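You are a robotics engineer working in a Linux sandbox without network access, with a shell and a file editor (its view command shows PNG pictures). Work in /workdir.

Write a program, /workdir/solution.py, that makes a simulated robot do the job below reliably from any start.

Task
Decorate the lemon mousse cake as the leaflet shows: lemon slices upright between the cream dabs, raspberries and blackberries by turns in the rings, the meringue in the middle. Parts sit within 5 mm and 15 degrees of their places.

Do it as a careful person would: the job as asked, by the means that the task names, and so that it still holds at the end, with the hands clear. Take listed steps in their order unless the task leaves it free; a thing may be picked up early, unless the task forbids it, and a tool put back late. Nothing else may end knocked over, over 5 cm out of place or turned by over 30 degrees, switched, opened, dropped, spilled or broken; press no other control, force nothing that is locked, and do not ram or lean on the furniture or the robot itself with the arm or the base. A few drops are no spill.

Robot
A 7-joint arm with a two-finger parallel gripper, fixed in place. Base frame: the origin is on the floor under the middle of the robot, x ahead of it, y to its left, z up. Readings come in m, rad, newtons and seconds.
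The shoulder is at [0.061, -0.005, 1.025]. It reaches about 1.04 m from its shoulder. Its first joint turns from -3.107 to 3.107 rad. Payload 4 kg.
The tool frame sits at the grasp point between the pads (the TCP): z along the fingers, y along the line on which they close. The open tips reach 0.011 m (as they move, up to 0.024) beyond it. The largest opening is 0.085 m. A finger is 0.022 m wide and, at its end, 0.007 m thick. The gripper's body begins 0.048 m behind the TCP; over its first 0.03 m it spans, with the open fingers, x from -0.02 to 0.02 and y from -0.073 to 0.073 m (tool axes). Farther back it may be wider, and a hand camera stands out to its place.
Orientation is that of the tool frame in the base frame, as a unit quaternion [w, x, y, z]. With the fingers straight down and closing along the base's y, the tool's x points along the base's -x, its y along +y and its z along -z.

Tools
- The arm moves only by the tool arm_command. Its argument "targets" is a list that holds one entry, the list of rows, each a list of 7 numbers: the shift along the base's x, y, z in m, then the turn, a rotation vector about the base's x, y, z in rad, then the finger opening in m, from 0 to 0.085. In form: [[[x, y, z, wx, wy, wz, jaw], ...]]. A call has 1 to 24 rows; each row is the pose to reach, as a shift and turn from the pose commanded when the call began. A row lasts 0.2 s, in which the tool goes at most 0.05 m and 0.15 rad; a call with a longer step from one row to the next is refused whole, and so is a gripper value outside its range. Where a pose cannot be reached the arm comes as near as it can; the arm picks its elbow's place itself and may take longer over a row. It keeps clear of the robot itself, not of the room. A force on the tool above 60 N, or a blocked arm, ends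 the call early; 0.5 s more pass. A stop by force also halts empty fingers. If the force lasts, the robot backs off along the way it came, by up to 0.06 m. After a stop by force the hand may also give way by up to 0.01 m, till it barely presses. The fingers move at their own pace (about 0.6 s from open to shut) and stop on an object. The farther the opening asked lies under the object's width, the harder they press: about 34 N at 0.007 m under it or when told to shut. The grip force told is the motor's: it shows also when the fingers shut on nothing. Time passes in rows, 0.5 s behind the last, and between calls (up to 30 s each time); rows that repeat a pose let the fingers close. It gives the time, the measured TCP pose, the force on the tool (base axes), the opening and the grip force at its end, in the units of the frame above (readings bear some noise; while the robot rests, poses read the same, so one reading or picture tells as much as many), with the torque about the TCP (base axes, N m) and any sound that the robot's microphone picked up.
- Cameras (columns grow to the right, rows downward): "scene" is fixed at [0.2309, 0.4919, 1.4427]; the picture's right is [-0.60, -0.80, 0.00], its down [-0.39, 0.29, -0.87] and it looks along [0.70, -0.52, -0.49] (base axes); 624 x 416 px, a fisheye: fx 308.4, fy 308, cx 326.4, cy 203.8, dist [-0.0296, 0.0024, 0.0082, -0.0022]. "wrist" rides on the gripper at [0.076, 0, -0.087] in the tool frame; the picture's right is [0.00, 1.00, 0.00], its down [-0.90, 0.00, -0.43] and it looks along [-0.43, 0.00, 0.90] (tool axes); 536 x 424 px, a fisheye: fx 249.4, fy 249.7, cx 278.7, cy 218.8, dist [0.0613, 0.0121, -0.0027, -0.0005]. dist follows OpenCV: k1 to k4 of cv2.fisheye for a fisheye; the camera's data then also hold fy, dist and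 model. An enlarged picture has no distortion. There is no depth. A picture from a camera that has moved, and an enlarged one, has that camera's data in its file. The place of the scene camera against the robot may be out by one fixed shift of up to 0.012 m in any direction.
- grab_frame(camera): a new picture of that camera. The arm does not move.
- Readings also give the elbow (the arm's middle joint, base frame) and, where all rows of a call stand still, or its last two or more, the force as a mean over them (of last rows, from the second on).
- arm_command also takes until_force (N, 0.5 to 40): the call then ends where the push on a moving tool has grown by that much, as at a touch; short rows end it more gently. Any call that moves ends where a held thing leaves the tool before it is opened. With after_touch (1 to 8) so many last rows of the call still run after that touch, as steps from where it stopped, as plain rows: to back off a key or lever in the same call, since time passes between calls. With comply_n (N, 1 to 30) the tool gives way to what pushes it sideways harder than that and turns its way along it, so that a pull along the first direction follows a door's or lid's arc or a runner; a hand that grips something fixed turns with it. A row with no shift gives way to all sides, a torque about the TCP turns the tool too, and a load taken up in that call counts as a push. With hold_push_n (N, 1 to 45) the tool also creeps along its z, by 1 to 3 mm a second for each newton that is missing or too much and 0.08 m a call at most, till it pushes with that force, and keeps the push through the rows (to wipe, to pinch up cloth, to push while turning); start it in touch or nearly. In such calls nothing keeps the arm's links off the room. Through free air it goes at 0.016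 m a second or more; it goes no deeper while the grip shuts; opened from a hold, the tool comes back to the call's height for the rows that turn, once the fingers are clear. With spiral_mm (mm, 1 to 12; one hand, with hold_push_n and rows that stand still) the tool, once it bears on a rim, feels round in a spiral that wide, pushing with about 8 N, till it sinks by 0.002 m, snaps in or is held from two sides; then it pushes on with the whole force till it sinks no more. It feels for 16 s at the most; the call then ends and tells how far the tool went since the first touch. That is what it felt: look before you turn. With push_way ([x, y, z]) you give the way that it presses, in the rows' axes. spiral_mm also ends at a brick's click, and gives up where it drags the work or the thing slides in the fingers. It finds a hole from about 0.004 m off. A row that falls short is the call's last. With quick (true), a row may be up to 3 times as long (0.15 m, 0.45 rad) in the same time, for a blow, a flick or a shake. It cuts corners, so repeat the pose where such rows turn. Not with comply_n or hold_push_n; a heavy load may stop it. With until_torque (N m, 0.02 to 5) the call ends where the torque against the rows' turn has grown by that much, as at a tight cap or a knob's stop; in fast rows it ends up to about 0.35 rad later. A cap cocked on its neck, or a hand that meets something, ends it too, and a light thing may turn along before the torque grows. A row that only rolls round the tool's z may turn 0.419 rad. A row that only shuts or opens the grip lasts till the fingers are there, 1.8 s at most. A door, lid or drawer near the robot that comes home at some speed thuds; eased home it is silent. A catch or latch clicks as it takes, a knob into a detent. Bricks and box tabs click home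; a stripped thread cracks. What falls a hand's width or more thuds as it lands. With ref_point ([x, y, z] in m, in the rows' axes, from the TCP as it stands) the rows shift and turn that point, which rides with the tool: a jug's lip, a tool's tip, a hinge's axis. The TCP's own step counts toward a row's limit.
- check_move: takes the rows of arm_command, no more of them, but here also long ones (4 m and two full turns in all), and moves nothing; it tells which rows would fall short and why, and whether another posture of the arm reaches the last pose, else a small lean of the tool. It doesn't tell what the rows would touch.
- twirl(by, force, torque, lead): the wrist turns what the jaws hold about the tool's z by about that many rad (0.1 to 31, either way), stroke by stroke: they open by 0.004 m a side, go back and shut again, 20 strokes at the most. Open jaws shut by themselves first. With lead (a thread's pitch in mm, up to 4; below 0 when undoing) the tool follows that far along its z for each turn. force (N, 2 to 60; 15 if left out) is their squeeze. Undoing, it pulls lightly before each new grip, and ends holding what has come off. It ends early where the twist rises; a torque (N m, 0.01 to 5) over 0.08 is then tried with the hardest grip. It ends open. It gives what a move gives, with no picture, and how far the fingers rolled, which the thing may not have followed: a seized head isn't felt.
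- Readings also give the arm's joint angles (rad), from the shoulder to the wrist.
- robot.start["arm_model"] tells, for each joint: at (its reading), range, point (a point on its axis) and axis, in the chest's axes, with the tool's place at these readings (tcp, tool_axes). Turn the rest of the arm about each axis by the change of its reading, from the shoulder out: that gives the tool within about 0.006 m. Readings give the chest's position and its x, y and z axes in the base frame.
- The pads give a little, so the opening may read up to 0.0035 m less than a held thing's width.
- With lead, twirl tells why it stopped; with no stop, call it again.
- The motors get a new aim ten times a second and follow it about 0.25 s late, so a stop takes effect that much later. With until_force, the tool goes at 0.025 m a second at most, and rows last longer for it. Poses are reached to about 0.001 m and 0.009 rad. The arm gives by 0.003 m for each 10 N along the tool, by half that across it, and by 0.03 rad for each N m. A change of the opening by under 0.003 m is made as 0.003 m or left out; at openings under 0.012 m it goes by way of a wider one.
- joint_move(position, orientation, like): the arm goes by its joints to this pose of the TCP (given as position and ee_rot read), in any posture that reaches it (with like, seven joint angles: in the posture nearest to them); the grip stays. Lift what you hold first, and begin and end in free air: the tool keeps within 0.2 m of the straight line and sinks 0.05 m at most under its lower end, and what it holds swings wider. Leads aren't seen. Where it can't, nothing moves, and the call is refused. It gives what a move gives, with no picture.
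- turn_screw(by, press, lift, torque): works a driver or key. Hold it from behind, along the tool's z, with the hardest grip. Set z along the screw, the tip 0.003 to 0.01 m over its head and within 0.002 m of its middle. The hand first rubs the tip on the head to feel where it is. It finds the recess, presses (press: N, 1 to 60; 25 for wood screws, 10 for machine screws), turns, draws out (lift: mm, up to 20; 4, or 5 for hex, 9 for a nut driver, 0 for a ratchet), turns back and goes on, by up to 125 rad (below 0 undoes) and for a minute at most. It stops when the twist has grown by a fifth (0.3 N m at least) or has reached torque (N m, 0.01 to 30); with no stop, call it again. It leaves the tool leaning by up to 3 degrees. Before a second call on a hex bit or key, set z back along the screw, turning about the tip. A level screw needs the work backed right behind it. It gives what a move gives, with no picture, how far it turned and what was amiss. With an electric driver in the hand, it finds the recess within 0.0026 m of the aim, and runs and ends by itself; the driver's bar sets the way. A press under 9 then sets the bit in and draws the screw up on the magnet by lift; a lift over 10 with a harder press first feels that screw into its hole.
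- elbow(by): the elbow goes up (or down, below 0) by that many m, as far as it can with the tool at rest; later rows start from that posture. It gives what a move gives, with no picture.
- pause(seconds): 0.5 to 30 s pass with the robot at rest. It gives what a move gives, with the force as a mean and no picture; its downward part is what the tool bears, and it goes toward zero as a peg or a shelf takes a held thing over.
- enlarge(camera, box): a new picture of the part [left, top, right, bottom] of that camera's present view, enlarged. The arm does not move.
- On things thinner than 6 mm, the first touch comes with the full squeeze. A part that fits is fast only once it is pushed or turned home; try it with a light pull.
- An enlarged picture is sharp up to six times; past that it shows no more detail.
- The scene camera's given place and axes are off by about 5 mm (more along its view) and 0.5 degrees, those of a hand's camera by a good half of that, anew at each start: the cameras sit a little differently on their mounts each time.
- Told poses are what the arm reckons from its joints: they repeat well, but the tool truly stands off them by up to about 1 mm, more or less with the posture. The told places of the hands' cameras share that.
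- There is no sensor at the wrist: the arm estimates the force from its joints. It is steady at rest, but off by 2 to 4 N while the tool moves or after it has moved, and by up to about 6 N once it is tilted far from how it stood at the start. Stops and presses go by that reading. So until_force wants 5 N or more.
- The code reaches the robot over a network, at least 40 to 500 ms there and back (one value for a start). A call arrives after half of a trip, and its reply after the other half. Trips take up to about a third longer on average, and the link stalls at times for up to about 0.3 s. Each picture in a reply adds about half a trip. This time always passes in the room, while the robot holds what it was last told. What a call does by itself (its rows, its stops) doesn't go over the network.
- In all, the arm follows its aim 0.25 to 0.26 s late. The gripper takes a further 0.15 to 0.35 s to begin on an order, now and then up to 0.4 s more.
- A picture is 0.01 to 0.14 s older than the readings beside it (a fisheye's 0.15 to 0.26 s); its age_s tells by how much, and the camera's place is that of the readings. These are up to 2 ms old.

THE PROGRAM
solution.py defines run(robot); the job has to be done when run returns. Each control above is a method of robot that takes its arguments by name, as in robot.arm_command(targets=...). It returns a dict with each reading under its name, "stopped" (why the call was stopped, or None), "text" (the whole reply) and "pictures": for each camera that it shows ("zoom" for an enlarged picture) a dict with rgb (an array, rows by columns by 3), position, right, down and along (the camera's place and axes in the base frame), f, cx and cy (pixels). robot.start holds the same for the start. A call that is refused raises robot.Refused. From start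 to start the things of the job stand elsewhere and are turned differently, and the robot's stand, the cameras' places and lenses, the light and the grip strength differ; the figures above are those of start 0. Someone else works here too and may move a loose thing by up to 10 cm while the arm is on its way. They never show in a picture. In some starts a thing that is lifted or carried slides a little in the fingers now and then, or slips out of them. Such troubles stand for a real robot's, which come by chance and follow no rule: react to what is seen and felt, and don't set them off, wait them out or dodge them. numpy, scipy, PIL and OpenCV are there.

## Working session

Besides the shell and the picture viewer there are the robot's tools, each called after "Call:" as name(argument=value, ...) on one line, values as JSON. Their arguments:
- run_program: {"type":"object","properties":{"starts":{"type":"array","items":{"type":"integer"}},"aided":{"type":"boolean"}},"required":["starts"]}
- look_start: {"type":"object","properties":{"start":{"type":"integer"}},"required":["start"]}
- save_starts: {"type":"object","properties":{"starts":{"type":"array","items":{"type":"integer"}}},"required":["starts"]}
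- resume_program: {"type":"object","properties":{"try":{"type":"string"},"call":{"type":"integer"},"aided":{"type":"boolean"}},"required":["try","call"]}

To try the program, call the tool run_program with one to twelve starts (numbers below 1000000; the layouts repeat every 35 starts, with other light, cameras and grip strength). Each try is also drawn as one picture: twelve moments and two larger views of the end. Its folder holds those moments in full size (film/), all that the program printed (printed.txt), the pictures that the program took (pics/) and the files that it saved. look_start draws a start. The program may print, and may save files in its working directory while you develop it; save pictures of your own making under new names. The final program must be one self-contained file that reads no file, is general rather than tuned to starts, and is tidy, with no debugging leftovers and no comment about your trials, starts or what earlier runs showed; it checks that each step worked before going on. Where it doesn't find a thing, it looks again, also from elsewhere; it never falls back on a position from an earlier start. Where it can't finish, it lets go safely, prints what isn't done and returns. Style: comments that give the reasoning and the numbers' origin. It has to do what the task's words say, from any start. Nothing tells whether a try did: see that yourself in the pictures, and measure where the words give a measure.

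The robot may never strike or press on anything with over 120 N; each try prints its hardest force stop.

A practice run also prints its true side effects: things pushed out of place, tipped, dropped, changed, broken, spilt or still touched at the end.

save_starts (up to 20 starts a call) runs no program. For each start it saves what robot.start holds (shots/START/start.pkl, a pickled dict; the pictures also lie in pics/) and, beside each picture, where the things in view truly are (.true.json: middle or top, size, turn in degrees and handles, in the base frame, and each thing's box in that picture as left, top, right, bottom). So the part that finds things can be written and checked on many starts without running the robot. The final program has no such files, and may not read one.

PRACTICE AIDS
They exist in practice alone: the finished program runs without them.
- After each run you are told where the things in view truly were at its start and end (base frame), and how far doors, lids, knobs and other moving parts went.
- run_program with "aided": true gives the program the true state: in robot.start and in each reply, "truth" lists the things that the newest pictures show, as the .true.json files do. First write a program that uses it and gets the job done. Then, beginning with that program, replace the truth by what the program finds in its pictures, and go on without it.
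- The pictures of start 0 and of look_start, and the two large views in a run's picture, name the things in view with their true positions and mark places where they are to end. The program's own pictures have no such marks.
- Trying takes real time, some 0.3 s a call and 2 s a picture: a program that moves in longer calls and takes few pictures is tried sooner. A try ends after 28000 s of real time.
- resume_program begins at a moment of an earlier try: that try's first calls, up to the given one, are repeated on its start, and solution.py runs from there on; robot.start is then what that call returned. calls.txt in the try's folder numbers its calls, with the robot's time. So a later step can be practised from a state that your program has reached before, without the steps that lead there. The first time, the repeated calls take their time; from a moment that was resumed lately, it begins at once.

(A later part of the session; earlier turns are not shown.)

```bash
cd /workdir/dev && cat src/70_table.py
```

```text
# ------------------------------------------------------------------ the table

BOARD, RACK = (0.190, 0.110), (0.190, 0.080)
SHELF = 0.008  # the board's top and the floor of the rack's pockets, over the table
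CELL = 0.003


def disc(diameter):
    cells = int(diameter / CELL) | 1
    return cv2.getStructuringElement(cv2.MORPH_ELLIPSE, (cells, cells))


def slab(pose, size, grow=0.0):
    """The corners of a board or rack whose frame lies in the middle of its underside."""
    x, y = size[0] / 2 + grow, size[1] / 2 + grow
    return pose(np.array([[a, b, z] for z in (0, SHELF)
                          for a, b in ((x, y), (-x, y), (-x, -y), (x, -y))]))


def fit_slab(view, pose, size):
    """The board or rack moved onto the edges between white and wood that the view shows."""
    for reach in (0.008, 0.005, 0.003):
        points, normals = hull_outline(view, slab(pose, size), 0.004)
        offsets, fall = find_edges(view, -view.warm, points, normals, reach)
        pose = pose.nudged(robust_step(
            lever_rows(points, normals, pose.p), offsets, view.shows(points) * (fall > 0.1),
            0.001, np.array([0.01, 0.01, 0, 0, 0, 0.1])))
    return pose


class TablePlan:
    """A picture redrawn as a plan of the table top round the cake, its cells sorted by colour."""

    def __init__(self, view, cake):
        self.view, self.z = view, cake.p[2] - CAKE_HEIGHT
        self.middle = cake.p - CAKE_HEIGHT * UP
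        ticks = np.arange(-220, 221) * CELL
        x, y = np.meshgrid(cake.p[0] + ticks, cake.p[1] + ticks)
        self.points = np.dstack([x, y, np.full_like(x, self.z)])
        pixels = view.project(self.points + SHELF / 2 * UP)
        spokes = level(around(36))
        self.cake = self.behind(cake(np.vstack([(PLATE_RADIUS + 0.005) * spokes - 0.068 * UP,
                                                (CAKE_RADIUS + 0.003) * spokes,
                                                0.092 * spokes + 0.025 * UP])))
        seen = (view.sample(view.free, pixels) > 0.99) & ~self.cake
        warm, yellow, purple, light = (view.sample(image, pixels) for image in (
            view.warm, view.yellow, view.purple, view.log[..., 1].copy()))
        # Most of what lies round the cake is bare wood. The floor is wood too, but far darker.
        bare = seen & (gap(self.points, cake.p) < 0.4) & (warm > 0.2)
        if not bare.any():
            raise Trouble("the table is not in view")
        plain = seen & (light > np.median(light[bare]) - 0.6) & (purple < 0.1)
        self.white = plain & (warm < 0.35 * np.median(warm[bare]))
        self.yellow = seen & (yellow > 0.45)
        self.wood = plain & ~self.white & ~self.yellow

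    def cells(self, points):
        return np.int32(np.round((points - self.points[0, 0])[..., :2] / CELL))

    def behind(self, points):
        """The cells that a convex body covers in the picture."""
        mask = np.zeros(self.points.shape[:2], np.uint8)
        shadow = self.view.on_level(self.view.project(points), self.z + SHELF / 2)
        return cv2.fillConvexPoly(mask, cv2.convexHull(self.cells(shadow)), 1) > 0

    def find_slab(self, size):
        """A rectangle of this size that is white within and wood without, on all four sides."""
        signed = np.float32(self.white) - self.wood
        middle = (len(signed) // 2,) * 2
        best, pose = 0.3, None
        for yaw in around(72)[:36]:
            spin = cv2.getRotationMatrix2D(middle, np.degrees(yaw), 1)
            turned = cv2.warpAffine(signed, spin, signed.shape)
            sides = []
            for axis, across, along in ((1, *size), (0, *size[::-1])):
                window = (3, int(along / CELL))
                band = cv2.blur(turned, window if axis else window[::-1])
                for sign in (1, -1):
                    inner, outer = (sign * round(across / 2 / CELL + k) for k in (-2.5, 2.5))
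                    sides.append((np.roll(band, inner, axis) - np.roll(band, outer, axis)) / 2)
            _, score, _, cell = cv2.minMaxLoc(np.min(sides, 0) + 0.1 * (np.mean(sides, 0) - 1))
            if score > best:
                cell = cv2.invertAffineTransform(spin) @ [*cell, 1]
                best, pose = score, Pose(self.points[0, 0] + [*cell * CELL, 0], turn(yaw * UP))
        return pose and fit_slab(self.view, pose, size)

    def find_leaflet(self, taken, shoulder):
        """The foot of a big white sheet with yellow pictures: its middle, with y to the back."""
        sheet = cv2.morphologyEx(np.uint8((self.white | self.yellow) & ~taken), cv2.MORPH_CLOSE,
                                 disc(0.015))
        sheet = cv2.morphologyEx(np.uint8(ndimage.binary_fill_holes(sheet)), cv2.MORPH_OPEN, disc(0.02))
        count, labels = cv2.connectedComponents(sheet)
        white, yellow = (np.bincount(labels[mask], minlength=count) * CELL ** 2
                         for mask in (self.white, self.yellow))
        prints = np.minimum(white / 4, yellow)[1:]
        if count < 2 or prints.max() < 0.002:
            return None
        outline = cv2.findContours(np.uint8(labels == 1 + prints.argmax()), cv2.RETR_EXTERNAL,
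                                   cv2.CHAIN_APPROX_NONE)[0][0]
        u, v = cv2.approxPolyDP(outline, 0.015 / CELL, True)[:, 0].T
        corners = self.points[v, u]
        # The foot is 0.42 m long and faces the robot; other white things may adjoin the sheet.
        sides = [(a, b) for a, b in zip(corners, np.roll(corners, 1, 0))
                 if 0.3 < gap(a, b) < 0.46 and abs(unit(b - a) @ unit(a + b - 2 * shoulder)) < 0.5]
        return cheapest((gap((a + b) / 2, self.middle), Pose((a + b) / 2, turn(
            heading((b - a) * np.cross(b - a, a - shoulder)[2]) * UP))) for a, b in sides)[1]

    def open_top(self, taken):
        """The cells where parts may lie: the wood and all that it surrounds, such as the board."""
        top = cv2.morphologyEx(np.uint8(self.wood | taken), cv2.MORPH_OPEN, disc(0.02))
        labels = cv2.connectedComponents(top)[1]
        top = np.uint8(labels == labels[len(labels) // 2, len(labels) // 2])
        return ndimage.binary_fill_holes(cv2.morphologyEx(top, cv2.MORPH_CLOSE, disc(0.05)))


class World:
    """What is known of the things on the table."""

    def __init__(self, cake, shoulder):
        self.cake, self.shoulder = cake, shoulder
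        self.board = self.rack = self.leaflet = None
        self.loose = []   # the parts that are not placed; each look from above begins anew
        self.strays = []  # those that such a look may miss: on the cake, or just set down
        self.placed = []  # the PLACES that have been seen filled
        self.spots = np.zeros((0, 3))  # bare table to set a part down on

    @property
    def table(self):
        return self.cake.p[2] - CAKE_HEIGHT

    @property
    def decoration(self):
        return [place.moved(self.cake) for place in self.placed]

    def floor(self, points):
        return np.where(gap(points, self.cake.p) < CAKE_RADIUS - 0.004, self.cake.p[2], self.table)

    def on_cake(self, part):
        return part.middle[2] > self.cake.p[2]

    def is_placed(self, part):
        return any(part.kind is other.kind and apart(part, other) < 0.012
                   for other in self.decoration)

    def forget(self, part):
        """Takes the part, and rougher guesses at it, off the lists."""
        for parts in (self.loose, self.strays):
            parts[:] = [other for other in parts
                        if other.kind is not part.kind or apart(part, other) > 0.016]

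    def note(self, part):
        """Enters a part that has been measured."""
        self.forget(part)
        if not self.is_placed(part):
            filled = [place for place in PLACES if sits(part, place.moved(self.cake))]
            self.placed += filled
            if not filled:
                (self.strays if self.on_cake(part) else self.loose).append(part)

    def track_cake(self, view):
        """Follows the cake in this view; tells whether it was seen."""
        cake = fit_cake(view, self.cake)
        if cake is None or gap(cake.p, self.cake.p) > 0.003:
            found = find_cake(view)
            if found is None or abs(found.p[2] - self.cake.p[2]) > 0.01:
                return False
            # The cake looks the same every 60 degrees: take it to have turned the least.
            yaw = wrap(6 * (heading(found.R[:, 0]) - heading(self.cake.R[:, 0]))) / 6
            cake = Pose(np.r_[found.p[:2], self.cake.p[2]], turn(yaw * UP) @ self.cake.R)
        self.strays = [part.moved(cake * self.cake.inverse()) if self.on_cake(part) else part
                       for part in self.strays]
        self.cake = cake
        return True

    def read_table(self, view):
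        """Takes the board, the rack, the leaflet, the loose parts and bare spots from a view."""
        plan = TablePlan(view, self.cake)
        self.board = plan.find_slab(BOARD) or self.board
        self.rack = plan.find_slab(RACK) or self.rack
        taken = plan.cake.copy()
        for pose, size in ((self.board, BOARD), (self.rack, RACK)):
            if pose:
                taken |= plan.behind(slab(pose, size, 0.006))
        self.leaflet = plan.find_leaflet(taken, self.shoulder) or self.leaflet
        top = plan.open_top(taken)
        if self.leaflet:  # the parts in its pictures are not to be had
            x, y, _ = self.leaflet.inverse()(plan.points).T.swapaxes(1, 2)
            top &= (y < 0) | (np.abs(x) > 0.21 + y)
        bare = cv2.erode(np.uint8(plan.wood & top & ~taken), disc(0.08))[::7, ::7]
        self.spots = plan.points[::7, ::7][bare > 0]

        self.loose = []
        # From straight above, a standing slice shows little more than 6 mm by 6 mm of colour.
        for kind, least, most in ((MERINGUE, 0.015, 0.045), (SLICE, 0.006, 0.07),
                                  (RASPBERRY, 0.008, 0.045), (BLACKBERRY, 0.008, 0.045)):
            mask = colour_mask(view, kind)
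            if kind is MERINGUE:  # it has the colour of the wood
                mask = mask & self.board_top(view)
            for patch in blobs(view, mask, plan.middle, 0, least / 2):
                part = self.guess(view, patch, kind)
                u, v = np.clip(plan.cells(view.on_level(patch.mean(0), plan.z)), 0, len(top) - 1)
                if (top[v, u] and least < np.sqrt(len(patch)) / view.scale(part.middle) < most
                        and not (kind is SLICE and plan.cake[v, u]) and not self.is_placed(part)):
                    self.loose.append(part)

    def guess(self, view, patch, kind):
        """A rough pose for the part that a patch shows: upright, along the patch's length."""
        points = view.on_level(patch, self.cake.p[2] + 0.012)
        if gap(points.mean(0), self.cake.p) > CAKE_RADIUS:
            points = view.on_level(patch, self.table + SHELF / 2 + kind.middle[2])
        length = np.linalg.eigh(np.cov(points.T))[1][:, 2]
        return Part(kind, Pose(points.mean(0) - kind.middle, turn(heading(length) * UP)))

    def changes(self, before, after, kind):
        """Guesses at a part wherever two views from about the same place differ."""
        if np.linalg.norm(before.eye.p - after.eye.p) > 0.01:
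            return []
        v, u = np.indices(after.free.shape)
        pixels = before.project(after.on_level(np.dstack([u, v]), self.table + CAKE_HEIGHT / 2))
        old = before.sample(before.log, pixels)
        new = after.log - np.median((after.log - old)[after.free > 0], 0)
        # The views match to a pixel, and their grain stays under 0.08.
        near = np.ones((3, 3))
        change = np.maximum(new - cv2.dilate(old, near), cv2.erode(old, near) - new).max(2)
        mask = (change > 0.1) & (before.sample(before.free, pixels) > 0.99)
        return [self.guess(after, patch, kind)
                for patch in blobs(after, mask, self.cake.p, 0.012, 0.007)]

    def board_top(self, view):
        """The pixels that show the board's top, less a rim of 3 mm."""
        mask = np.zeros(view.free.shape, np.uint8)
        if self.board:
            corners = slab(self.board, BOARD, -0.003)[4:]
            rim = np.linspace(corners, np.roll(corners, 1, 0), 8)[::-1].swapaxes(0, 1)
            cv2.fillPoly(mask, [np.int32(view.project(rim.reshape(-1, 3)).round())], 1)
        return mask > 0

    def blocks(self, near):
        """All that the hand must miss near a point, as upright blocks with rounded corners.

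        A row holds x, y, heading, half length, half width, rounding and the top's height.
        """
        cake, table = self.cake, self.table
        rows = [(*cake.p[:2], 0, 0, 0, CAKE_RADIUS, cake.p[2]),
                (*cake.p[:2], 0, 0, 0, PLATE_RADIUS, table + 0.014)]
        for middle, radius in RINGS:
            rows.append((*cake(middle)[:2], 0, 0, 0, radius + CREAM_RADIUS, cake.p[2] + 0.006))
        for way in around(6) + heading(cake.R[:, 0]):  # two rows of dabs, 19 mm apart
            rows.append((*(cake.p + SLOT_ORBIT * level(way))[:2], way, 0.012, 0.010, 0.005,
                         cake.p[2] + DAB_HEIGHT))
        for pose, size in ((self.board, BOARD), (self.rack, RACK)):
            if pose:
                rows.append((*pose.p[:2], heading(pose.R[:, 0]), size[0] / 2, size[1] / 2, 0,
                             table + SHELF))
        for x in (np.arange(6) - 2.5) * 0.031 if self.rack else ():  # its pockets, 13 by 58 mm
            rows.append((*self.rack(x * level(0.0))[:2], heading(self.rack.R[:, 0]), 0.006, 0.028,
                         0.002, table + 2 * SHELF))
        # The leaflet, 0.42 m wide, leans back by 1 in 2 up to 0.27 m: here a flight of steps.
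        for front in np.arange(0, 0.13, 0.02) if self.leaflet else ():
            rows.append((*self.leaflet(np.array([0, (front + 0.2) / 2, 0]))[:2],
                         heading(self.leaflet.R[:, 0]), 0.23, (0.2 - front) / 2, 0.003,
                         table + 2 * front + 0.04))
        for part in self.loose + self.strays + self.decoration:
            top, middle = part.points[:, 2].max(), part.middle
            if part.kind is SLICE:
                (x, y), size, angle = cv2.minAreaRect(np.float32(part.points[:, :2]))
                rows.append((x, y, np.radians(angle), size[0] / 2, size[1] / 2, 0, top))
            else:
                rows.append((*middle[:2], 0, 0, 0, gap(part.points, middle).max(), top))
        rows = np.array(rows)
        return rows[gap(rows[:, :2], near[:2]) - np.hypot(rows[:, 3], rows[:, 4]) - rows[:, 5] < 0.3]

    def clearance(self, points, blocks):
        """The least distance from the points to the blocks and the table, up to 30 mm."""
        least = min(points[:, 2].min() - self.table, 0.03)
        for x, y, way, length, width, rounding, top in blocks:
            low = points[points[:, 2] < top + least]
            if len(low):
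                dx, dy = low[:, 0] - x, low[:, 1] - y
                u = np.abs(dx * np.cos(way) + dy * np.sin(way)) - length
                v = np.abs(dy * np.cos(way) - dx * np.sin(way)) - width
                out = np.hypot(np.maximum(u, 0), np.maximum(v, 0)) - rounding
                over = low[:, 2] - top
                least = min(least, np.min(np.hypot(np.maximum(out, 0), np.maximum(over, 0))
                                          + np.minimum(np.maximum(out, over), 0)))
        return least

    def stood(self, part):
        """The part upright on the table, a shelf or the cake, or None if it is far from that.

        Two views tell a height to 2 mm, and the tops are 8 mm apart. They tell a berry's lean to
        0.25 rad, but one that has fallen lies at 1.2 rad or more.
        """
        foot = part.middle - part.kind.middle
        rise = min(np.array([self.table, self.table + SHELF, self.cake.p[2]]) - foot[2], key=abs)
        if abs(rise) < (0.006 if self.on_cake(part) else 0.004) and part.tilt < 0.45:
            return Part(part.kind, Pose(foot + rise * UP, turn(heading(part.pose.R[:, 0]) * UP)))
        return None

    def slices(self, views, centre, radius, expected=()):
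        """The slices round a point, from the lines on their faces."""
        found = find_slices(views, centre, radius, self.floor, expected)
        for k, part in enumerate(found):
            if part.tilt < 0.12 and (stood := self.stood(part)):
                found[k], _ = fit_face(views, stood, (0.003, 0.003, 0), (0, 0, 0.1))
            say('slice', found[k].pose.p, 'tilt', round(np.degrees(part.tilt)), found[k].upright, err(found[k]))  #DBG
        return found

    def outline(self, views, part, reach):
        """The part's tangent planes. Off the cake, only edges tell the meringue from the wood."""
        by_edges = part.kind is MERINGUE and not self.on_cake(part)
        return np.vstack([edge_planes(view, part, reach) if by_edges else patch_planes(view, part)
                          for view in views])

    def locate(self, guess, views):
        """The pose of the round part near this guess, from its outlines in two views."""
        kind = guess.kind
        part = Part(kind, Pose(guess.middle - kind.middle, np.eye(3)))
        # The meringue's outline is much the same either way up, so it is first taken as upright:
        # if it has fallen over, that puts it 14 mm too high.
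        for reach in (0.008, 0.004, 0.002) if kind is MERINGUE else ():
            planes = self.outline(views, part, reach)
            part, misfit = fit_planes(planes, part, [0.01] * 3, [0] * 3)
            if reach == 0.002: say('   upright z', (part.pose.p[2] - self.floor(part.pose.p)) * 1e3, misfit * 1e3)  #DBG
        if kind is not MERINGUE or not self.stood(part):
            for reach in (0.006, 0.003, 0.002) if kind is MERINGUE else (None,):
                planes = self.outline(views, part, reach)
                part, misfit = search_planes(planes, kind)
        say('   raw tilt', kind.name, round(np.degrees(part.tilt)), err(part))  #DBG
        if stood := self.stood(part):
            part, misfit = fit_planes(planes, stood, [0.01, 0.01, 0], [0, 0, 0])
        say('locate', kind.name, part.pose.p, 'tilt', round(np.degrees(part.tilt)), 'misfit', misfit * 1e3, len(planes), err(part))  #DBG
        # A true fit is within 0.7 mm as a rule; the meringue's patch on the cake is more ragged.
        ragged = kind is MERINGUE and self.on_cake(part)
        if len(planes) < 30 or misfit > (0.0017 if ragged else 0.0012):
            raise Trouble(f"what lies there has not the shape of a {kind.name}")
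        # Of its like turns, take the one with a level x.
        return Part(kind, Pose(part.pose.p, tilted(part.tilt, heading(part.axis) + np.pi / 2)))
```

```bash
cd /workdir/dev && cat src/80_plan.py
```

```text
# ------------------------------------------------------------------ planning

HOVER = 0.04  # the last stretch down to a part or a place, and the first one up from it


def backed_off(hand, by):
    """The hand raised in the plane of its pads, so that they slide off a part without a push."""
    closing = hand.R[:, 1]
    return hand.shifted(by * unit(UP - closing[2] * closing))


@lru_cache
def spins(kind):
    """The turns about its own axis after which a part is the same to hand and eye."""
    return [Pose(np.zeros(3), turn(way * UP)) for way in around(2 if kind is SLICE else 24)]


@lru_cache
def holds(kind):
    """The ways to hold a kind of part, as (cost, the part in the tool frame), cheapest first."""
    options = []
    for grip, pitch in product(kind.grips, np.radians(np.arange(-126, 127, 6))):
        for rotation, (rank, bite), along in product(grip.turns, enumerate(grip.bites), grip.alongs):
            R = tool_axes(0.0, pitch).T @ turn(rotation)
            pose = Pose([along, 0, tip_depth(grip.width) - bite] - grip.waist * R[:, 2], R)
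            cost = grip.cost + 0.5 * abs(pitch) + 0.08 * rank ** 2 + 40 * abs(along)
            options.append((cost, Part(kind, pose, grip)))
    return sorted(options, key=lambda option: option[0])


class Planner:
    """Chooses poses of the hand that the arm reaches with ease and that keep clear of things.

    Costs are in about the same measure as Arm.strain: 1 is awkward, 0.1 hardly matters.
    """

    def __init__(self, arm, camera, world):
        self.arm, self.camera, self.world = arm, camera, world
        self.troubles = 0  # in a row; the more there are, the more unlike the last the next try is
        self.random = np.random.default_rng(0)

    def whim(self):
        return 0.3 * np.clip(self.troubles - 1, 0, 3) * self.random.random()

    def room(self, hand, opening, blocks):
        return self.world.clearance(hand(hand_points(round(opening, 3))), blocks)

    def viewpoint(self, target, eyes, swings=(0, 0.5, -0.5, 1, -1), back=0.2):
        """A pose with the camera at one of the eyes, which are (cost, point) pairs.

        The target should show about back rad from the tool's axis, towards the fingers: these
        come into the picture at 0.58 rad, and its far border is at -0.43 rad.
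        """
        blocks, options = self.world.blocks(target), []
        for cost, eye in eyes:
            sight = target + np.outer(np.linspace(0.055, 0.2, 20), unit(eye - target))
            cost += self.whim() + 2 * (self.world.clearance(sight, blocks) < 0.005)
            for swing, pitch in product(swings, np.arange(-0.2, 0.7, 0.1)):
                R = tool_axes(heading(eye - self.arm.shoulder) + swing, pitch)
                x, y, z = (target - eye) @ R
                hand = Pose(eye - R @ self.camera.mount.p, R)
                if -0.2 < np.arctan2(-x, z) < 0.48 and abs(np.arctan2(y, z)) < 0.6:
                    options.append((cost + self.arm.strain(hand) + 0.1 * abs(swing)
                                    + 0.4 * abs(np.arctan2(-x, z) - back)
                                    + 0.4 * abs(np.arctan2(y, z)), hand))
        for cost, hand in sorted(options, key=lambda option: option[0]):
            if cost < np.inf and self.room(hand, self.arm.opening, blocks) > 0.025:
                return hand
        raise Trouble("there is no place to look from")

    def route(self, goal, held=None):
        """The lowest path up, across and down that keeps 15 mm from things, or what its ends keep.

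        It crosses above the cake's height everywhere, as the cake may be moved meanwhile.
        """
        points = hand_points(round(self.arm.opening, 3))
        if held:
            points = np.vstack([points, held.points])

        def room(hand):
            return self.world.clearance(hand(points), self.world.blocks(hand.p))

        wanted = min(0.015, room(self.arm.aim) - 0.001, room(goal) - 0.001)
        for height in self.world.cake.p[2] + np.arange(0.07, 0.36, 0.02):
            if all(room(hand) > wanted for hand in self.arm.path(goal, height, step=0.015)):
                return self.arm.path(goal, height, step=0.03 if held else 0.04)
        raise Trouble("there is no clear way")

    def best_hand(self, options, opening, blocks, bound=np.inf):
        """Of (cost, hand) pairs for taking or letting go, the best one below bound."""
        rated = []
        for cost, hand in options:
            # A hand that leans over 60 degrees, or 37 sideways, lies on the table with its bulk.
            if cost < bound and hand.R[2, 2] < -0.5 and abs(hand.R[2, 1]) < 0.6:
                rated.append((cost + abs(hand.R[2, 1]) + self.arm.strain(hand) + self.whim(), hand))
        # The tips touch a table 0.9 mm later than the model has it, so 0.5 mm here is 1.4 mm.
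        least = 0.0005 if self.troubles < 3 else -0.001
        best = bound, None
        for cost, hand in sorted(rated, key=lambda option: option[0]):
            if cost >= best[0]:
                break
            below = self.room(hand, opening, blocks)
            if below > least and self.arm.strain(backed_off(hand, HOVER)) < np.inf:
                beside = min(self.room(backed_off(hand, by), opening, blocks)
                             for by in (0.006, HOVER))
                if beside > least + 0.001:
                    cost += 50 * max(0, 0.003 - below) + 100 * max(0, 0.006 - beside)
                    best = cheapest([best, (cost + 3 * (below < 0.0005), hand)])
        return best if best[1] else (np.inf, None)

    def set_down(self, held, goals, drops, blocks, bound):
        """The best hand for letting the held part go over one of the (cost, pose) goals."""
        return self.best_hand(
            [(cost + 60 * (drop - drops[0]), goal.shifted(drop * UP) * held.pose.inverse())
             for cost, goal in goals if cost < bound for drop in drops],
            held.grip.free, blocks, bound)

    def onto_cake(self, held, place, bound=np.inf):
        goal = self.world.cake * place.pose
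        return self.set_down(held, [(0, goal * spin) for spin in spins(held.kind)], DROPS,
                             self.world.blocks(goal.p), bound)

    def onto_table(self, held, near, bound=np.inf):
        """Stands the held part on bare table, or else lays it where it can be stood up next.

        A berry rights itself from up to 40 degrees (its foot's radius over its middle's height).
        """
        shoulder, spots = self.arm.shoulder, self.world.spots
        spots = spots[np.abs(gap(spots, shoulder) - 0.52) < 0.13]
        chosen = []
        for spot in sorted(spots, key=lambda spot: gap(spot, near)):
            if len(chosen) < 4 and all(gap(spot, other) > 0.07 for other in chosen):
                chosen.append(spot)
        if held.kind is SLICE:
            rests = [(0, np.eye(3)), (3, tilted(QUARTER, 0.0)), (3, tilted(-QUARTER, 0.0))]
        else:
            # Tipping it about the closing line this way brings the hand nearer to the plumb line.
            side = -np.sign(held.axis[0]) * held.pose.R[1]
            rests = [(cost, turn(lean * side))
                     for cost, lean in ((0, 0), (0.15, 0.2), (0.4, 0.4), (3, QUARTER))]
        best = bound, None
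        for spot in chosen:
            goals = []
            for (cost, tipped), way in product(rests, around(12)):
                foot = spot - (held.kind.body @ tipped.T)[:, 2].min() * UP
                goal = Pose(foot, turn(way * UP) @ tipped)
                # One that lies square to the arm's line can be stood up by a turn sideways.
                askew = abs(goal.R[:, 2] @ unit(spot - shoulder)) * (cost > 1)
                goals.append((cost + gap(spot, near) + 2 * askew, goal))
            best = cheapest([best, self.set_down(held, goals, held.grip.drops,
                                                 self.world.blocks(spot), best[0])])
        return best if best[1] else (np.inf, None)

    def grasp(self, part, place):
        """The hand at the part, its grip, and whether the part can go straight to its place."""
        blocks = self.world.blocks(part.middle)
        # By way of the table the part can be taken anew, but that is a second chance to drop it.
        anew = 10.0
        for cost, held in holds(part.kind):
            if cost < anew:
                anew = min(anew, cost + self.onto_cake(held, place, anew - cost)[0])
        # The lean of a round part that has fallen is known too roughly for the straight way.
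        ways = ((True, 0), (False, anew + 0.25))[not (part.upright or part.kind is SLICE):]
        best = np.inf, None
        for (direct, detour), (cost, held) in product(ways, holds(part.kind)):
            if detour + cost < best[0]:
                take, hand = self.best_hand(
                    [(detour + cost, part.pose * spin * held.pose.inverse())
                     for spin in spins(part.kind)], held.grip.wide, blocks, best[0])
                if hand:
                    leave, _ = (self.onto_cake(held, place, best[0] - take) if direct
                                else self.onto_table(held, part.middle, best[0] - take))
                    best = cheapest([best, (take + leave, (hand, held.grip, direct))])
        if best[1] is None:
            raise Trouble(f"the {part.kind.name} cannot be got at")
        say('grasp', best[1][2], 'grip', part.kind.grips.index(best[1][1]), 'cost', best[0], 'anew', anew, 'held', (best[1][0].inverse() * part.pose).p * 1e3, 'lean', np.degrees(angle_between(best[1][0].R[:, 2], -UP)))  #DBG
        return best[1]
```

```bash
cd /workdir/dev && cat src/90_job.py; cat harness.py; cat x_drop2.py
```

```text
# ------------------------------------------------------------------ the job

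class Job:
    """Looks, takes one part a step nearer to its place, looks again; and so on till all is done."""

    def __init__(self, robot):
        self.arm = Arm(robot)
        self.camera = Camera(robot, self.arm)
        # A fit to a picture that shows something unforeseen may fail in numpy or OpenCV, too.
        self.mishaps = (Trouble, robot.Refused, ValueError, cv2.error)
        self.world = self.planner = None
        self.overview = None  # the last picture of the whole table
        self.held = None      # the part in the fingers, in the tool frame
        self.missing = None   # the kind of a part that has just gone astray
        self.leads = []       # guesses at where such a part may lie
        self.failed = []      # the guesses at which an attempt has come to nothing

    def travel(self, goal, opening=None):
        if opening is not None and not self.held:
            self.arm.opening = opening
        self.arm.follow(self.planner.route(goal, self.held))
        if self.arm.untangle():
            self.arm.follow(self.planner.route(goal, self.held))

    def look_from(self, target, eyes, **options):
        self.travel(self.planner.viewpoint(target, eyes, **options))

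    def inward(self, point):
        return level(heading(self.arm.shoulder - point))

    # Looking

    def find_cake(self):
        """Looks round from above, beginning ahead and to the left, where the scene camera is."""
        self.arm.untangle()
        height = self.arm.shoulder[2] + 0.08
        for way in (0.6, 0.2, 1.0, -0.2, 1.4):
            goal = Pose(0.5 * level(way) + height * UP, tool_axes(way, 0.3))
            self.arm.follow(self.arm.path(goal, height), OPEN)
            cake = find_cake(self.camera.frame())
            if cake is not None:
                return cake
        raise Trouble("the cake is nowhere to be seen")

    def get_bearings(self):
        """Finds the cake, measures the camera's mount on it, and looks what stands round it."""
        self.world = World(self.find_cake(), self.arm.shoulder)
        self.planner = Planner(self.arm, self.camera, self.world)
        middle, views = self.world.cake.p, []
        for swing in (1.4, -1.4):
            aside = 0.03 * level(heading(-self.inward(middle)) + swing)
            self.look_from(middle, [(0, middle + aside + 0.24 * UP)], swings=[swing], back=0.4)
            _Rec.tag = 'cake'  #DBG
            views.append(self.camera.zoom(middle, 0.13))
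        _Rec.tag = 'tips'  #DBG
        fingers = self.camera.zoom(self.arm.pose(np.array([0.005, 0, 0.005])), 0.06)
        first, second = (find_cake(view) for view in views)
        # The told mount puts the two up to 15 mm apart; more means that the cake has been moved.
        if first is None or second is None or gap(first.p, second.p) > 0.02:
            raise Trouble("the cake is not where it was")
        cake = calibrate(self.camera, first, views, fingers)
        checks = [fit_cake(view, cake) for view in views]
        if any(check is None or gap(check.p, cake.p) > 0.001 for check in checks):
            raise Trouble("the camera's mount could not be measured")
        # The ring nearest to the robot gets a raspberry, as the front one does on the leaflet.
        sixths = round((heading(self.inward(cake.p)) - heading(cake.R[:, 0])) / (np.pi / 3) - 0.5)
        self.world.cake = Pose(cake.p, turn(sixths * np.pi / 3 * UP) @ cake.R)
        say('cake', cake.p, 'mount', (self.camera.mount.p - self.camera.told_mount.p) * 1e3, 'white', self.camera.white)  #DBG
        self.look_from(cake.p, [(0, cake.p + 0.36 * UP)], back=0.45)
        _Rec.tag = 'leaflet'  #DBG
        self.world.read_table(self.camera.frame())

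    def survey(self, aside=0.0):
        """Maps the table from above the cake, or from that far to one side of it."""
        world = self.world
        inward = self.inward(world.cake.p)
        over = world.cake.p + aside * np.cross(UP, inward)
        self.look_from(over, [(10 * by, over + by * inward + (0.32 if aside else 0.40) * UP)
                              for by in (0.06, 0.12, 0.18)], back=0.08)
        _Rec.tag = 'survey'  #DBG
        view = self.camera.frame()
        if not world.track_cake(view):
            raise Trouble("the cake is not to be made out")
        world.read_table(view)
        say('survey', world.cake.p, [sum(p.kind is k for p in world.loose) for k in (MERINGUE, SLICE, RASPBERRY, BLACKBERRY)], 'strays', len(world.strays), 'placed', len(world.placed), 'board', bool(world.board), 'rack', bool(world.rack), 'leaflet', bool(world.leaflet))  #DBG
        if not aside:
            if self.missing and self.overview:
                self.leads += world.changes(self.overview, view, self.missing)
                say('leads', [(np.round(p.middle, 3), err(p)) for p in self.leads])  #DBG
            self.overview = view

    def from_above(self, middle):
        """Two close views of a point, 0.11 m apart."""
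        inward = self.inward(middle)
        self.look_from(middle, [(3 * by, middle + by * inward + 0.26 * UP)
                                for by in (0.02, 0.06, 0.10, 0.14)])
        _Rec.tag = 'A ' + _Rec.kind  #DBG
        first = self.camera.zoom(middle, 0.075)
        self.look_from(middle, [(-0.2 * way @ inward, first.eye.p + 0.11 * way)
                                for way in level(around(12))])
        _Rec.tag = 'B ' + _Rec.kind  #DBG
        return [first, self.camera.zoom(middle, 0.075)]

    def from_the_sides(self, middle, radius, ways):
        """Two views at 32 degrees to the plumb line, from two of the (cost, level way) pairs."""
        views = []
        for _ in range(2):
            self.look_from(middle, [(cost, middle + 0.135 * way + 0.215 * UP) for cost, way in ways],
                           swings=np.arange(-2.4, 2.5, 0.3), back=0.35)
            _Rec.tag = 'side ' + _Rec.kind  #DBG
            views.append(self.camera.zoom(middle, radius))
            taken = level(heading(views[0].eye.p - middle))
            # A third of a turn on is best: no face is edge-on to both, and depths come out well.
            ways = [(cost + abs(way @ taken + 0.5), way) for cost, way in ways if way @ taken < 0.6]
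        return views

    def examine(self, guess):
        """Measures a part and what lies next to it from close by, and returns it."""
        world, kind, middle = self.world, guess.kind, guess.middle
        _Rec.kind = kind.name  #DBG
        ways = level(around(12) + heading(guess.pose.R[:, 0]))
        if kind is SLICE:
            views = self.from_the_sides(middle, 0.065, [
                (2 - 2 * abs(way @ guess.pose.R[:, 1]), way) for way in ways])
        elif kind is MERINGUE and world.on_cake(guess):  # from above, glare may mimic it
            views = self.from_the_sides(middle, 0.065, [(0, way) for way in ways])
        else:
            views = self.from_above(middle)
        # Measuring the cake in the same views cancels much of their errors.
        if world.on_cake(guess) and not any(map(world.track_cake, views)):
            raise Trouble("the cake has been moved")
        world.forget(guess)
        if kind is SLICE:
            near = [part for part in world.decoration
                    if part.kind is SLICE and gap(part.middle, middle) < 0.08]
            found = world.slices(views, middle, 0.04, [guess] + near)
        else:
            found = []
            for other in [guess] + world.loose:
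                if other.kind is not SLICE and gap(other.middle, middle) < 0.055:
                    with suppress(Trouble):
                        found.append(world.locate(other, views))
        found = [part for part in found if not world.is_placed(part)]
        for part in found:
            world.note(part)
        distance, part = cheapest((gap(part.middle, middle), part)
                                  for part in found if part.kind is kind)
        if distance > 0.028:
            raise Trouble(f"the {kind.name} is not where it seemed")
        return part

    def inspect(self):
        """Looks the whole cake over. What does not clearly sit at its place counts as a stray."""
        world = self.world
        _Rec.kind = 'cake'  #DBG
        views = self.from_the_sides(world.cake.p, 0.11, [
            (0, way) for way in level(around(6) + heading(world.cake.R[:, 0]))])
        if not all(world.track_cake(view) for view in views):
            raise Trouble("the cake has been moved")
        goals = world.decoration
        found = world.slices(views, world.cake.p, CAKE_RADIUS,
                             [goal for goal in goals if goal.kind is SLICE])
        for goal in goals:
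            if goal.kind is not SLICE:
                with suppress(Trouble):
                    found.append(world.locate(goal, views))
        for place, goal in zip(world.placed[:], goals):
            if not any(sits(part, goal) for part in found):
                say('DOUBT', place.kind.name, PLACES.index(place), err(goal))  #DBG
                world.placed.remove(place)
                world.strays.append(goal)
        for part in found:
            if part.kind is SLICE:
                world.note(part)

    def likeliest(self, kind):
        """The most promising guess at a part of this kind, and its cost; each failure adds 1."""
        world = self.world
        # If all else fails: from above, it is the cake that may hide a part.
        beside = [Part(kind, Pose(world.cake.p + 0.125 * level(way) - CAKE_HEIGHT * UP,
                                  turn((way + QUARTER) * UP))) for way in around(10)]
        # What lies astray on the cake comes first, as it may be in the way.
        ranks = ((-2, filter(world.on_cake, world.strays + world.loose)), (0, world.strays),
                 (0.3, world.loose), (1.5, self.leads + self.failed), (4, beside))
        return cheapest((rank + sum(apart(part, other) < 0.02 for other in self.failed)
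                         + 0.2 * gap(part.middle, self.arm.shoulder), part)
                        for rank, parts in ranks for part in parts if part.kind is kind)

    def choose(self, kind):
        """The part to go for next. If none is promising, it first looks from the sides."""
        best = self.likeliest(kind)
        for aside in (0.2, -0.2):
            if best[0] > 2:
                with suppress(Trouble):
                    self.survey(aside)
                best = cheapest([best, self.likeliest(kind)])
        say('choose', best[0], best[1].middle)  #DBG
        return best[1]

    # Handling

    def close_on(self, grip):
        """Closes the fingers just so far that the part is felt.

        The fingers stop up to 1 mm off the opening asked, and a berry bursts if they are asked
        to go 1 mm further than it lets them. So each try begins clear of the part.
        """
        for press in grip.presses:
            if abs(self.arm.opening - grip.near) > 0.001:
                self.arm.jaws(grip.near)
            self.arm.jaws(grip.width - press)
            felt = [self.arm.squeeze, *self.arm.squeezes(3)]
            say('close', grip.width - press, self.arm.width, felt)  #DBG
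            if np.mean(felt) > 0.5:
                return
        raise Trouble("the fingers found nothing")

    def look_again(self, part):
        """The part as it shows from just over it: someone may have moved it."""
        kind = part.kind
        if kind is SLICE and gap(part.middle, self.world.cake.p) < PLATE_RADIUS + 0.025:
            return part  # seen edge-on, it does not stand out from the cake
        _Rec.tag = 'hover ' + kind.name  #DBG
        view = self.camera.zoom(part.middle, 0.05)
        planes = self.world.outline([view], part, 0.004)
        off = np.abs(plane_offsets(planes, part)[1])
        say('hover', len(planes), np.median(off) * 1e3 if len(off) else None, err(part))  #DBG
        if len(planes) < 6 or np.median(off) > 0.002:
            raise Trouble(f"the {kind.name} has been moved")
        # This near, a round part's edges halve the error. A slice's face has told it better.
        if part.upright and kind is not SLICE and not self.world.on_cake(part):
            for reach in (0.003, 0.0015):
                part, _ = fit_planes(edge_planes(view, part, reach), part, [0.002, 0.002, 0], [0] * 3)
        say('refit', err(part))  #DBG
        return part

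    def pick(self, part, hand, grip):
        """Takes the part with this pose of the hand and lifts it."""
        arm = self.arm
        self.travel(backed_off(hand, HOVER), grip.wide)
        seen = self.look_again(part)
        hand = hand.shifted(seen.pose.p - part.pose.p)
        arm.lower(hand)
        self.world.forget(part)
        # Closing brings the part into the middle between the pads.
        pose = arm.pose.inverse() * seen.pose
        self.held = Part(part.kind, pose.shifted([0, -pose(grip.waist * UP)[1], 0]), grip)
        self.close_on(grip)
        say('closed', err(self.held.moved(arm.pose)))  #DBG
        arm.move(backed_off(hand, HOVER), step=0.015)
        self.check_hold()
        say('lifted', err(self.held.moved(arm.pose)))  #DBG

    def check_hold(self):
        if not self.arm.feels_something():
            raise Trouble(f"the {self.held.kind.name} is no longer in the fingers")

    def let_go(self, hand, part):
        """Lowers the held part till it touches, or at most to this pose, and lets it go.

        It may have slid down in the fingers. The arm's push grows by 3 N for each mm, its
        reading wanders by 1 N, and the cake dents from 7 N: so 1 mm steps, and a stop at 2.5 N.
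        """
        arm, pushes = self.arm, []
        for height in np.arange(9, -1, -1) * 0.001:
            arm.move(backed_off(hand, height), step=0.015)
            pushes.append(arm.push)
            if arm.push - np.median(pushes) > 2.5:
                break
        say('pushes', np.round(pushes, 1), err(self.held.moved(arm.pose)))  #DBG
        grip, self.held = self.held.grip, None
        self.world.strays.append(part)
        arm.jaws(grip.free)
        arm.move(backed_off(hand, HOVER), step=0.015)

    def put(self, place):
        """Brings the held part to its place, with a fresh look at the cake twice on the way."""
        world, arm = self.world, self.arm
        _, hand = self.planner.onto_cake(self.held, place)
        if hand is None:
            return self.put_aside()
        goal = world.cake.inverse() * hand
        say('put', PLACES.index(place), 'heading', np.degrees(wrap(heading(hand.R[:, 0]) - heading(hand.p))))  #DBG
        self.travel(backed_off(hand, HOVER))
        for height in (0.012, 0):
            before = world.cake
            _Rec.tag = 'over%d ' % (height * 1e3) + place.kind.name  #DBG
            if not world.track_cake(self.camera.frame()) or gap(world.cake.p, before.p) > 0.005:
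                raise Trouble("the cake has been moved")
            self.check_hold()
            say('over', (world.cake.p - before.p) * 1e3, fit_cake.quality, err(self.held.moved(arm.pose)))  #DBG
            hand = world.cake * goal
            if height:
                arm.lower(backed_off(hand, height))
        part = place.moved(world.cake)
        self.let_go(hand, part)
        with suppress(Trouble):
            self.examine(part)
        if place not in world.placed:
            self.missing = part.kind
            self.failed.append(part)
            raise Trouble(f"the {part.kind.name} is not seen to sit right")

    def put_aside(self):
        """Sets the held part down on bare table."""
        _, hand = self.planner.onto_table(self.held, self.arm.pose.p)
        if hand is None:
            raise Trouble("there is no room on the table")
        part = self.held.moved(hand)
        say('aside', part.pose.p, 'tilt', np.degrees(part.tilt))  #DBG
        self.travel(backed_off(hand, HOVER))
        self.check_hold()
        self.arm.lower(backed_off(hand, 0.012))
        self.let_go(hand, part.moved(Pose((self.world.table - part.points[:, 2].min()) * UP, np.eye(3))))

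    def get_clear(self):
        """Finds out whether a part is still held, and lifts the hand clear."""
        arm = self.arm
        if self.held and not arm.feels_something():
            self.camera.frame(); say('LOST', [(t['centre'], t['tilt']) for t in _Rec.truth or () if self.held.kind.name in t['name'] and 'rack' not in t['name']], self.arm.pose.p)  #DBG
            lost, self.held = self.held, None
            self.missing = lost.kind
            arm.jaws(lost.grip.free)
        if self.planner.room(arm.pose, arm.opening, self.world.blocks(arm.pose.p)) < 0.02:
            with suppress(Trouble):
                arm.move(backed_off(arm.aim, HOVER), step=0.015)
        arm.untangle()

    # The order of things

    def open_places(self, kind):
        return [place for place in PLACES if place.kind is kind and place not in self.world.placed]

    def place_for(self, kind, near=None):
        """The open place nearest to a point, or else the farthest out, while there is most room."""
        def distance(place):
            middle = self.world.cake(place.middle)
            return -gap(middle, self.arm.shoulder) if near is None else gap(middle, near)

        return min(self.open_places(kind), key=distance)

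    def step(self, kind):
        """One attempt to bring a part of this kind nearer to a place."""
        world = self.world
        self.survey()
        if self.held:
            return self.put(self.place_for(self.held.kind))
        if self.missing is SLICE:  # from above it does not show on the glaze
            self.inspect()
        self.missing = None
        guess = self.choose(kind)
        self.failed.append(guess)
        part = self.examine(guess)
        if not world.is_placed(part) and self.open_places(kind):
            place = self.place_for(kind, part.middle if world.on_cake(part) else None)
            world.forget(part)  # it is not in its own way
            try:
                hand, grip, direct = self.planner.grasp(part, place)
            finally:
                world.note(part)
            self.pick(part, hand, grip)
            self.failed.pop()
            self.put(place) if direct else self.put_aside()

    def persist(self, action, done, tries):
        """Repeats an action till it is done, or till it has come to nothing so often in a row."""
        troubles = 0
        for _ in range(3 * tries):
            if done() or troubles >= tries:
                break
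            try:
                if self.planner:
                    self.planner.troubles = troubles
                    self.get_clear()
                say('---', troubles)  #DBG
                action()
                troubles = 0
            except self.mishaps as mishap:
                say('TROUBLE', mishap if isinstance(mishap, Trouble) else _tb.format_exc(), 'at', self.arm.pose.p, _Rec.tag)  #DBG
                troubles += 1

    def attempt(self, action, tries):
        """Tells whether the action has run through in one of so many tries."""
        results = []
        self.persist(lambda: results.append(action()), lambda: results, tries)
        return bool(results)

    def run(self):
        if not self.attempt(self.get_bearings, 4):
            return print("Not done: the cake was not found, and nothing has been touched.")
        for last in (False, False, True):
            for kind in (MERINGUE, SLICE, RASPBERRY, BLACKBERRY):
                self.persist(lambda: self.step(kind), lambda: not self.open_places(kind), 10)
                self.attempt(self.empty_hand, 3)
            # Placing one part may have disturbed another.
            if last or (self.attempt(self.final_look, 3) and len(self.world.placed) == len(PLACES)):
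                break
        self.attempt(self.survey, 3)  # this leaves the hand high above the table
        for place in PLACES:
            if place not in self.world.placed:
                print(f"Not done: a {place.kind.name} is missing from its place.")
        report(self)  #DBG

    def empty_hand(self):
        if self.held:
            self.put_aside()

    def final_look(self):
        self.survey()
        self.inspect()


def run(robot):
    Job(robot).run()

# ---- development harness (never part of the final file)
import pickle as _pk, time as _time, traceback as _tb
_LOG = []; _OUT = []
def say(*a):
    _OUT.append('[%s %.0f] ' % (_Rec.n, _Rec.clock) + ' '.join(str(np.round(x, 4)) if isinstance(x, (np.ndarray, float)) else str(x) for x in a))
def err(part):
    """estimate minus truth of the part's centre, mm, and the true tilt"""
    T = [t for t in (_Rec.truth or []) if part.kind.name in t['name'] and 'rack' not in t['name']]
    if not T: return '-'
    H = {'meringue': .032, 'lemon slice': .025, 'raspberry': .021, 'blackberry': .025}[part.kind.name]
    c = part.pose(H / 2 * UP); t = min(T, key=lambda t: np.linalg.norm(t['centre'] - c))
    return 'err %s t%s' % (np.round((c - t['centre']) * 1e3, 1), t['tilt'])
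def report(job):
    for p in PLACES: say('final', p.kind.name, p in job.world.placed, err(p.moved(job.world.cake)))
class _Rec:
    n = 0; clock = 0; tag = ''; kind = ''; truth = {}
    def __init__(s, r):
        s._r = r; s.start = r.start; s.Refused = r.Refused
        _LOG.append(dict(call='start', n=0, reply={k: v for k, v in r.start.items()}))
    def __getattr__(s, name):
        f = getattr(s._r, name)
        def g(**kw):
            r = f(**kw); _Rec.n += 1; _Rec.clock = r.get('clock', _Rec.clock)
            if r.get('truth') is not None: _Rec.truth = r['truth']
            rr = dict(r)
            if rr.get('pictures'):
                rr['pictures'] = {k: {a: b for a, b in v.items() if a != 'rgb'} for k, v in r['pictures'].items()}
            _LOG.append(dict(call=name, n=_Rec.n, kw=kw, reply=rr, tag=_Rec.tag))
            return r
        return g
_main = run
def run(robot):
    try: _main(_Rec(robot))
    except Exception: say(_tb.format_exc()); print(_tb.format_exc()[-600:])
    finally:
        _pk.dump(_LOG, open('log.pkl', 'wb')); open('out.txt', 'w').write('\n'.join(_OUT) + '\n')
# test of the recovery: the fingers open for a moment on the way, so that the part falls
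_KINDS=(SLICE,); _DROPS=3; _WANT=3
_rng=None; _left=[_DROPS]
_travel=Job.travel
def travel(self,goal,opening=None):
    global _rng
    arm=self.arm; w=self.world
    if _rng is None: _rng=np.random.default_rng(int(self.camera.lens.rgb.sum())%100000)
    if self.held and _left[0] and getattr(self,'_fresh',False):
        self._fresh=False; _left[0]-=1
        path=self.planner.route(goal,self.held); near=[i for i,q in enumerate(path) if gap(q.p,w.cake.p)<0.1] or [len(path)-1]
        n=_rng.choice(near) if _rng.random()<.35 else _rng.integers(1,max(near[0],1)+1)
        rows=[[*(q.p-arm.aim.p),*rotvec(q.R@arm.aim.R.T),arm.opening if i<n-1 else arm.opening+0.012] for i,q in enumerate((path+path[-1:]*4)[:n+4][:24])]
        r=arm.robot.arm_command(targets=[np.array(rows).tolist()]); arm.read(r); arm.aim=arm.pose
        if self.held.kind is SLICE or not w.on_cake(self.held.moved(arm.pose)) or arm.pose.p[2]>w.cake.p[2]+.05: arm.jaws(arm.opening)
        say('DROP',n,len(path))
    _travel(self,goal,opening)
Job.travel=travel
_pick=Job.pick
def pick(self,part,hand,grip):
    _pick(self,part,hand,grip)
    home=self.world.rack if part.kind is SLICE else self.world.board
    self._fresh=part.upright and not getattr(self,'_again',False) and (part.kind is not SLICE or gap(part.middle,home.p)<0.09)
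Job.pick=pick
def run(robot):
    job=Job(robot); job.attempt(job.get_bearings,3)
    for kind in _KINDS:
        _left[0]=_DROPS
        def done():
            T=[t for t in _Rec.truth or () if kind.name in t['name'] and 'rack' not in t['name']]
            return not job.open_places(kind) or (not _left[0] and not job.held and not job.missing and len(job.world.placed)>=_WANT and kind is SLICE and all(gap(p.middle,job.world.rack.p)<.09 and p.upright for p in job.world.loose+job.world.strays if p.kind is kind))
        job.persist(lambda: job.step(kind),done,8)
    job.attempt(job.survey,2)
```

```bash
cd /workdir/dev && cat ed.py lib.py t_side.py t_side2.py; ls /workdir; ls /workdir/runs 2>/dev/null | tail -30
```

```text
def sub(f,a,b,n=1):
    f='/workdir/dev/src/'+f; s=open(f).read(); assert s.count(a)>=1,(f,a); open(f,'w').write(s.replace(a,b) if n==0 else s.replace(a,b,n))
def between(f,a,b,new):
    f='/workdir/dev/src/'+f; s=open(f).read(); i=s.index(a); j=s.index(b,i) if b else len(s); open(f,'w').write(s[:i]+new+s[j:])
import glob, pickle, os, sys
import numpy as np, cv2
_src=''.join(open(f).read() for f in sorted(glob.glob('/workdir/dev/src/*.py')))
_h=open('/workdir/dev/harness.py').read(); open('/workdir/dev/_core.py','w').write(_src+_h[:_h.index('_main = run')])
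sys.path.insert(0,'/workdir/dev')
from _core import *
import _core
from mont import mont
np.set_printoptions(precision=4,suppress=True,linewidth=170)
class Fake:
    Refused=Exception
def load(run,tag=None):
    L=pickle.load(open(f'/workdir/runs/{run}/log.pkl','rb'))
    r=Fake(); r.start=L[0]['reply']; arm=Arm(r); cam=Camera(r,arm); V=[]
    files=iter(sorted((f for f in glob.glob(f'/workdir/runs/{run}/pics/*.png') if not os.path.basename(f).startswith('000')),key=lambda f:int(os.path.basename(f).split('_')[0])))
    for e in L[1:]:
        rep=e['reply']
        if 'grip_width' in rep: arm.read(rep)
        for k,p in (rep.get('pictures') or {}).items():
            f=next(files,None)
            if f is None or tag and not e['tag'].startswith(tag): continue
            p=dict(p); p['rgb']=cv2.imread(f)[...,::-1]
            v=cam.view(p); v.tag=e['tag']; v.truth=rep.get('truth'); v.n=e['n']; v.run=run; v.file=f; v.armpose=arm.pose; V.append(v)
    return cam,V
def bgr(v): return np.ascontiguousarray(v.rgb[...,::-1]).astype(np.uint8)
def show(ims,cols,f=1.0,out='/workdir/dev/a.png'):
    m=mont(ims,cols); cv2.imwrite(out,cv2.resize(m,None,fx=f,fy=f,interpolation=cv2.INTER_AREA))
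def dots(im,px,c=(0,0,255),r=1):
    for p in np.reshape(px,(-1,2)):
        if np.all(np.abs(p)<5000): cv2.circle(im,tuple(np.int32(np.round(p*16))),r*16,c,-1,cv2.LINE_AA,4)
    return im
def thing(v,name): return [t for t in v.truth if name in t['name']]
def old(run,kind='fisheye'):
    L=pickle.load(open(f'/workdir/runs/{run}/log.pkl','rb'))
    r=Fake(); r.start=pickle.load(open('/workdir/shots/0/start.pkl','rb')); arm=Arm(r); cam=Camera(r,arm); V=[]
    for e in L:
        if (e['pic'].get('model')=='fisheye')==(kind=='fisheye'):
            v=View(e['pic'],cam,e['w']); v.truth=e['truth']; v.run=run; V.append(v)
    return cam,V
def ready(run):
    cam,V=load(run); C=[v for v in V if v.tag=='cake']; T=[v for v in V if v.tag=='tips'][1]
    cake=calibrate(cam,find_cake(V[0]),C[1:3],T)
    for v in V:
        for k in('log','yellow','warm','purple','free'): v.__dict__.pop(k,None)
    return cam,V,cake
def jet(x,a,b): return cv2.applyColorMap(np.uint8(np.clip((x-a)*255/(b-a),0,255)),cv2.COLORMAP_JET)

def job_views(run,tags=None):
    """views of a job run, with the camera calibrated as the job did"""
    L=pickle.load(open(f'/workdir/runs/{run}/log.pkl','rb'))
    r=Fake(); r.start=L[0]['reply']; arm=Arm(r); cam=Camera(r,arm); V=[]
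    files=iter(sorted((f for f in glob.glob(f'/workdir/runs/{run}/pics/*.png') if not os.path.basename(f).startswith('000')),key=lambda f:int(os.path.basename(f).split('_')[0])))
    for e in L[1:]:
        rep=e['reply']
        if 'grip_width' in rep: arm.read(rep)
        for k,p in (rep.get('pictures') or {}).items():
            f=next(files,None); keep=f and (not tags or e['tag'].startswith(tuple(tags)+('cake','tips')))
            p=dict(p); p['rgb']=cv2.imread(f)[...,::-1] if keep else np.zeros((2,2,3))
            v=cam.view(p)
            if keep: v.tag=e['tag']; v.truth=rep.get('truth'); v.n=e['n']; v.run=run; v.file=f; v.armpose=arm.pose; v.dbg=e.get('dbg'); V.append(v)
    C=[v for v in V if v.tag=='cake'][-2:]; T=[v for v in V if v.tag=='tips'][-1]
    cake=calibrate(cam,find_cake(C[0]),C,T)
    return cam,[v for v in V if v.tag not in('cake','tips')],cake
def crop(v,p,r,size=260,im=None):
    im=bgr(v) if im is None else im; u=v.project(p); k=size/2/(r*v.scale(p))
    return cv2.warpAffine(im,np.array([[k,0,size/2-k*u[0]],[0,k,size/2-k*u[1]]]),(size,size),flags=cv2.INTER_AREA)

def replay(run,n,tags=('leaflet','survey','A ','B ','hover','inspect')):
    """camera, world, planner and views of a job run as they were at call n"""
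    cam,V,cake=job_views(run,tags); w=World(cake,cam.arm.shoulder); P=Planner(cam.arm,cam,w)
    S=[v for v in V if v.tag in('leaflet','survey') and v.n<=n]
    for v in S[:2]+S[-1:]:
        w.track_cake(v); w.read_table(v)
    return cam,w,P,V
from lib import *
import _core,sys,time
from multiprocessing import Pool
def one(run):
    cam,w,P,V=replay(run,20,('leaflet','survey','side lemon')); out=[]; V=[v for v in V if v.tag.startswith('side')]; rng=np.random.default_rng(0)
    for a,b in zip(V[::2],V[1::2]):
        _core._Rec.truth=b.truth; c=b.on_level(b.size/2,0.757); c2=b.on_level(b.size/2,0.83)
        T=[t for t in thing(b,'lemon slice') if 'rack' not in t['name']]
        t=min(T,key=lambda t:np.linalg.norm(b.project(np.array(t['centre']))-b.size/2))
        g=Part(SLICE,Pose(np.array(t['centre'])-.0125*UP+rng.normal(0,1,3)*[.003,.003,0]*(1 if t['centre'][2]<.8 else .3),turn((np.radians(t['yaw'])+rng.normal(0,.05))*UP)))
        t0=time.time(); F=w.slices([a,b],g.middle,0.04,[g]); dt=time.time()-t0
        E=[min((np.linalg.norm(f.pose(.0125*UP)-t['centre']),np.linalg.norm(t['centre']-g.middle)) for t in T) for f in F]
        own=[e for e,d in E if d<.012]
        out.append((own[0]*1e3 if own else 99, max([e for e,d in E]+[0])*1e3, len(F), all(f.upright for f in F), dt, t['centre'][2]>.8))
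    return out
with Pool(2) as p: R=np.array(sum(p.map(one,[os.path.basename(r) for r in sorted(glob.glob('/workdir/runs/%s*'%sys.argv[1]))]),[]))
for on in (0,1):
    Q=R[R[:,5]==on]; print(len(Q),'own',np.sort(Q[:,0])[-6:].round(1),np.median(Q[:,0]).round(1),'any',np.sort(Q[:,1])[-6:].round(1),'n',Q[:,2].mean().round(1),'upright',Q[:,3].mean().round(2),'t',Q[:,4].mean().round(2))
from lib import *
import _core
run,n='020_start2',101
cam,w,P,V=replay(run,n,('leaflet','survey','side lemon'))
a,b=[v for v in V if v.tag.startswith('side') and v.n<=n][-2:]; _core._Rec.truth=b.truth
g=min((p for p in w.loose if p.kind is SLICE),key=lambda p:gap(p.middle,np.array([0.3623,0.4719,0])))
print(err(g),np.degrees(heading(g.pose.R[:,0])))
for view in (a,b):
    first,met=fit_face([view],g); print('first',err(first),round(met),np.degrees(first.tilt).round(),[round(face_likeness(v,first),2) for v in (a,b)])
    sight=unit(first.pose.p-view.eye.p)
    print(np.array([[face_likeness(v,Part(SLICE,first.pose.shifted(d*sight))) for d in np.arange(-10,11)*.0013] for v in (a,b)]).round(1))
ims=[]
for v in (a,b):
    im=bgr(v); dots(im,v.project(shown_face(v,g)[0])); ims.append(crop(v,g.middle,.06,450,im))
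show(ims,2)
dev
pics
runs
shots
solution.py
start0
015_start1
016_start10
016_start17
016_start2
016_start25
016_start4
016_start9
017_start11
017_start5
017_start6
017_start8
018_start10
018_start12
018_start13
018_start14
018_start15
018_start16
018_start18
018_start19
018_start25
018_start3
018_start7
018_start8
019_start25
019_start7
019_start8
020_start1
020_start2
020_start4
020_start5
```

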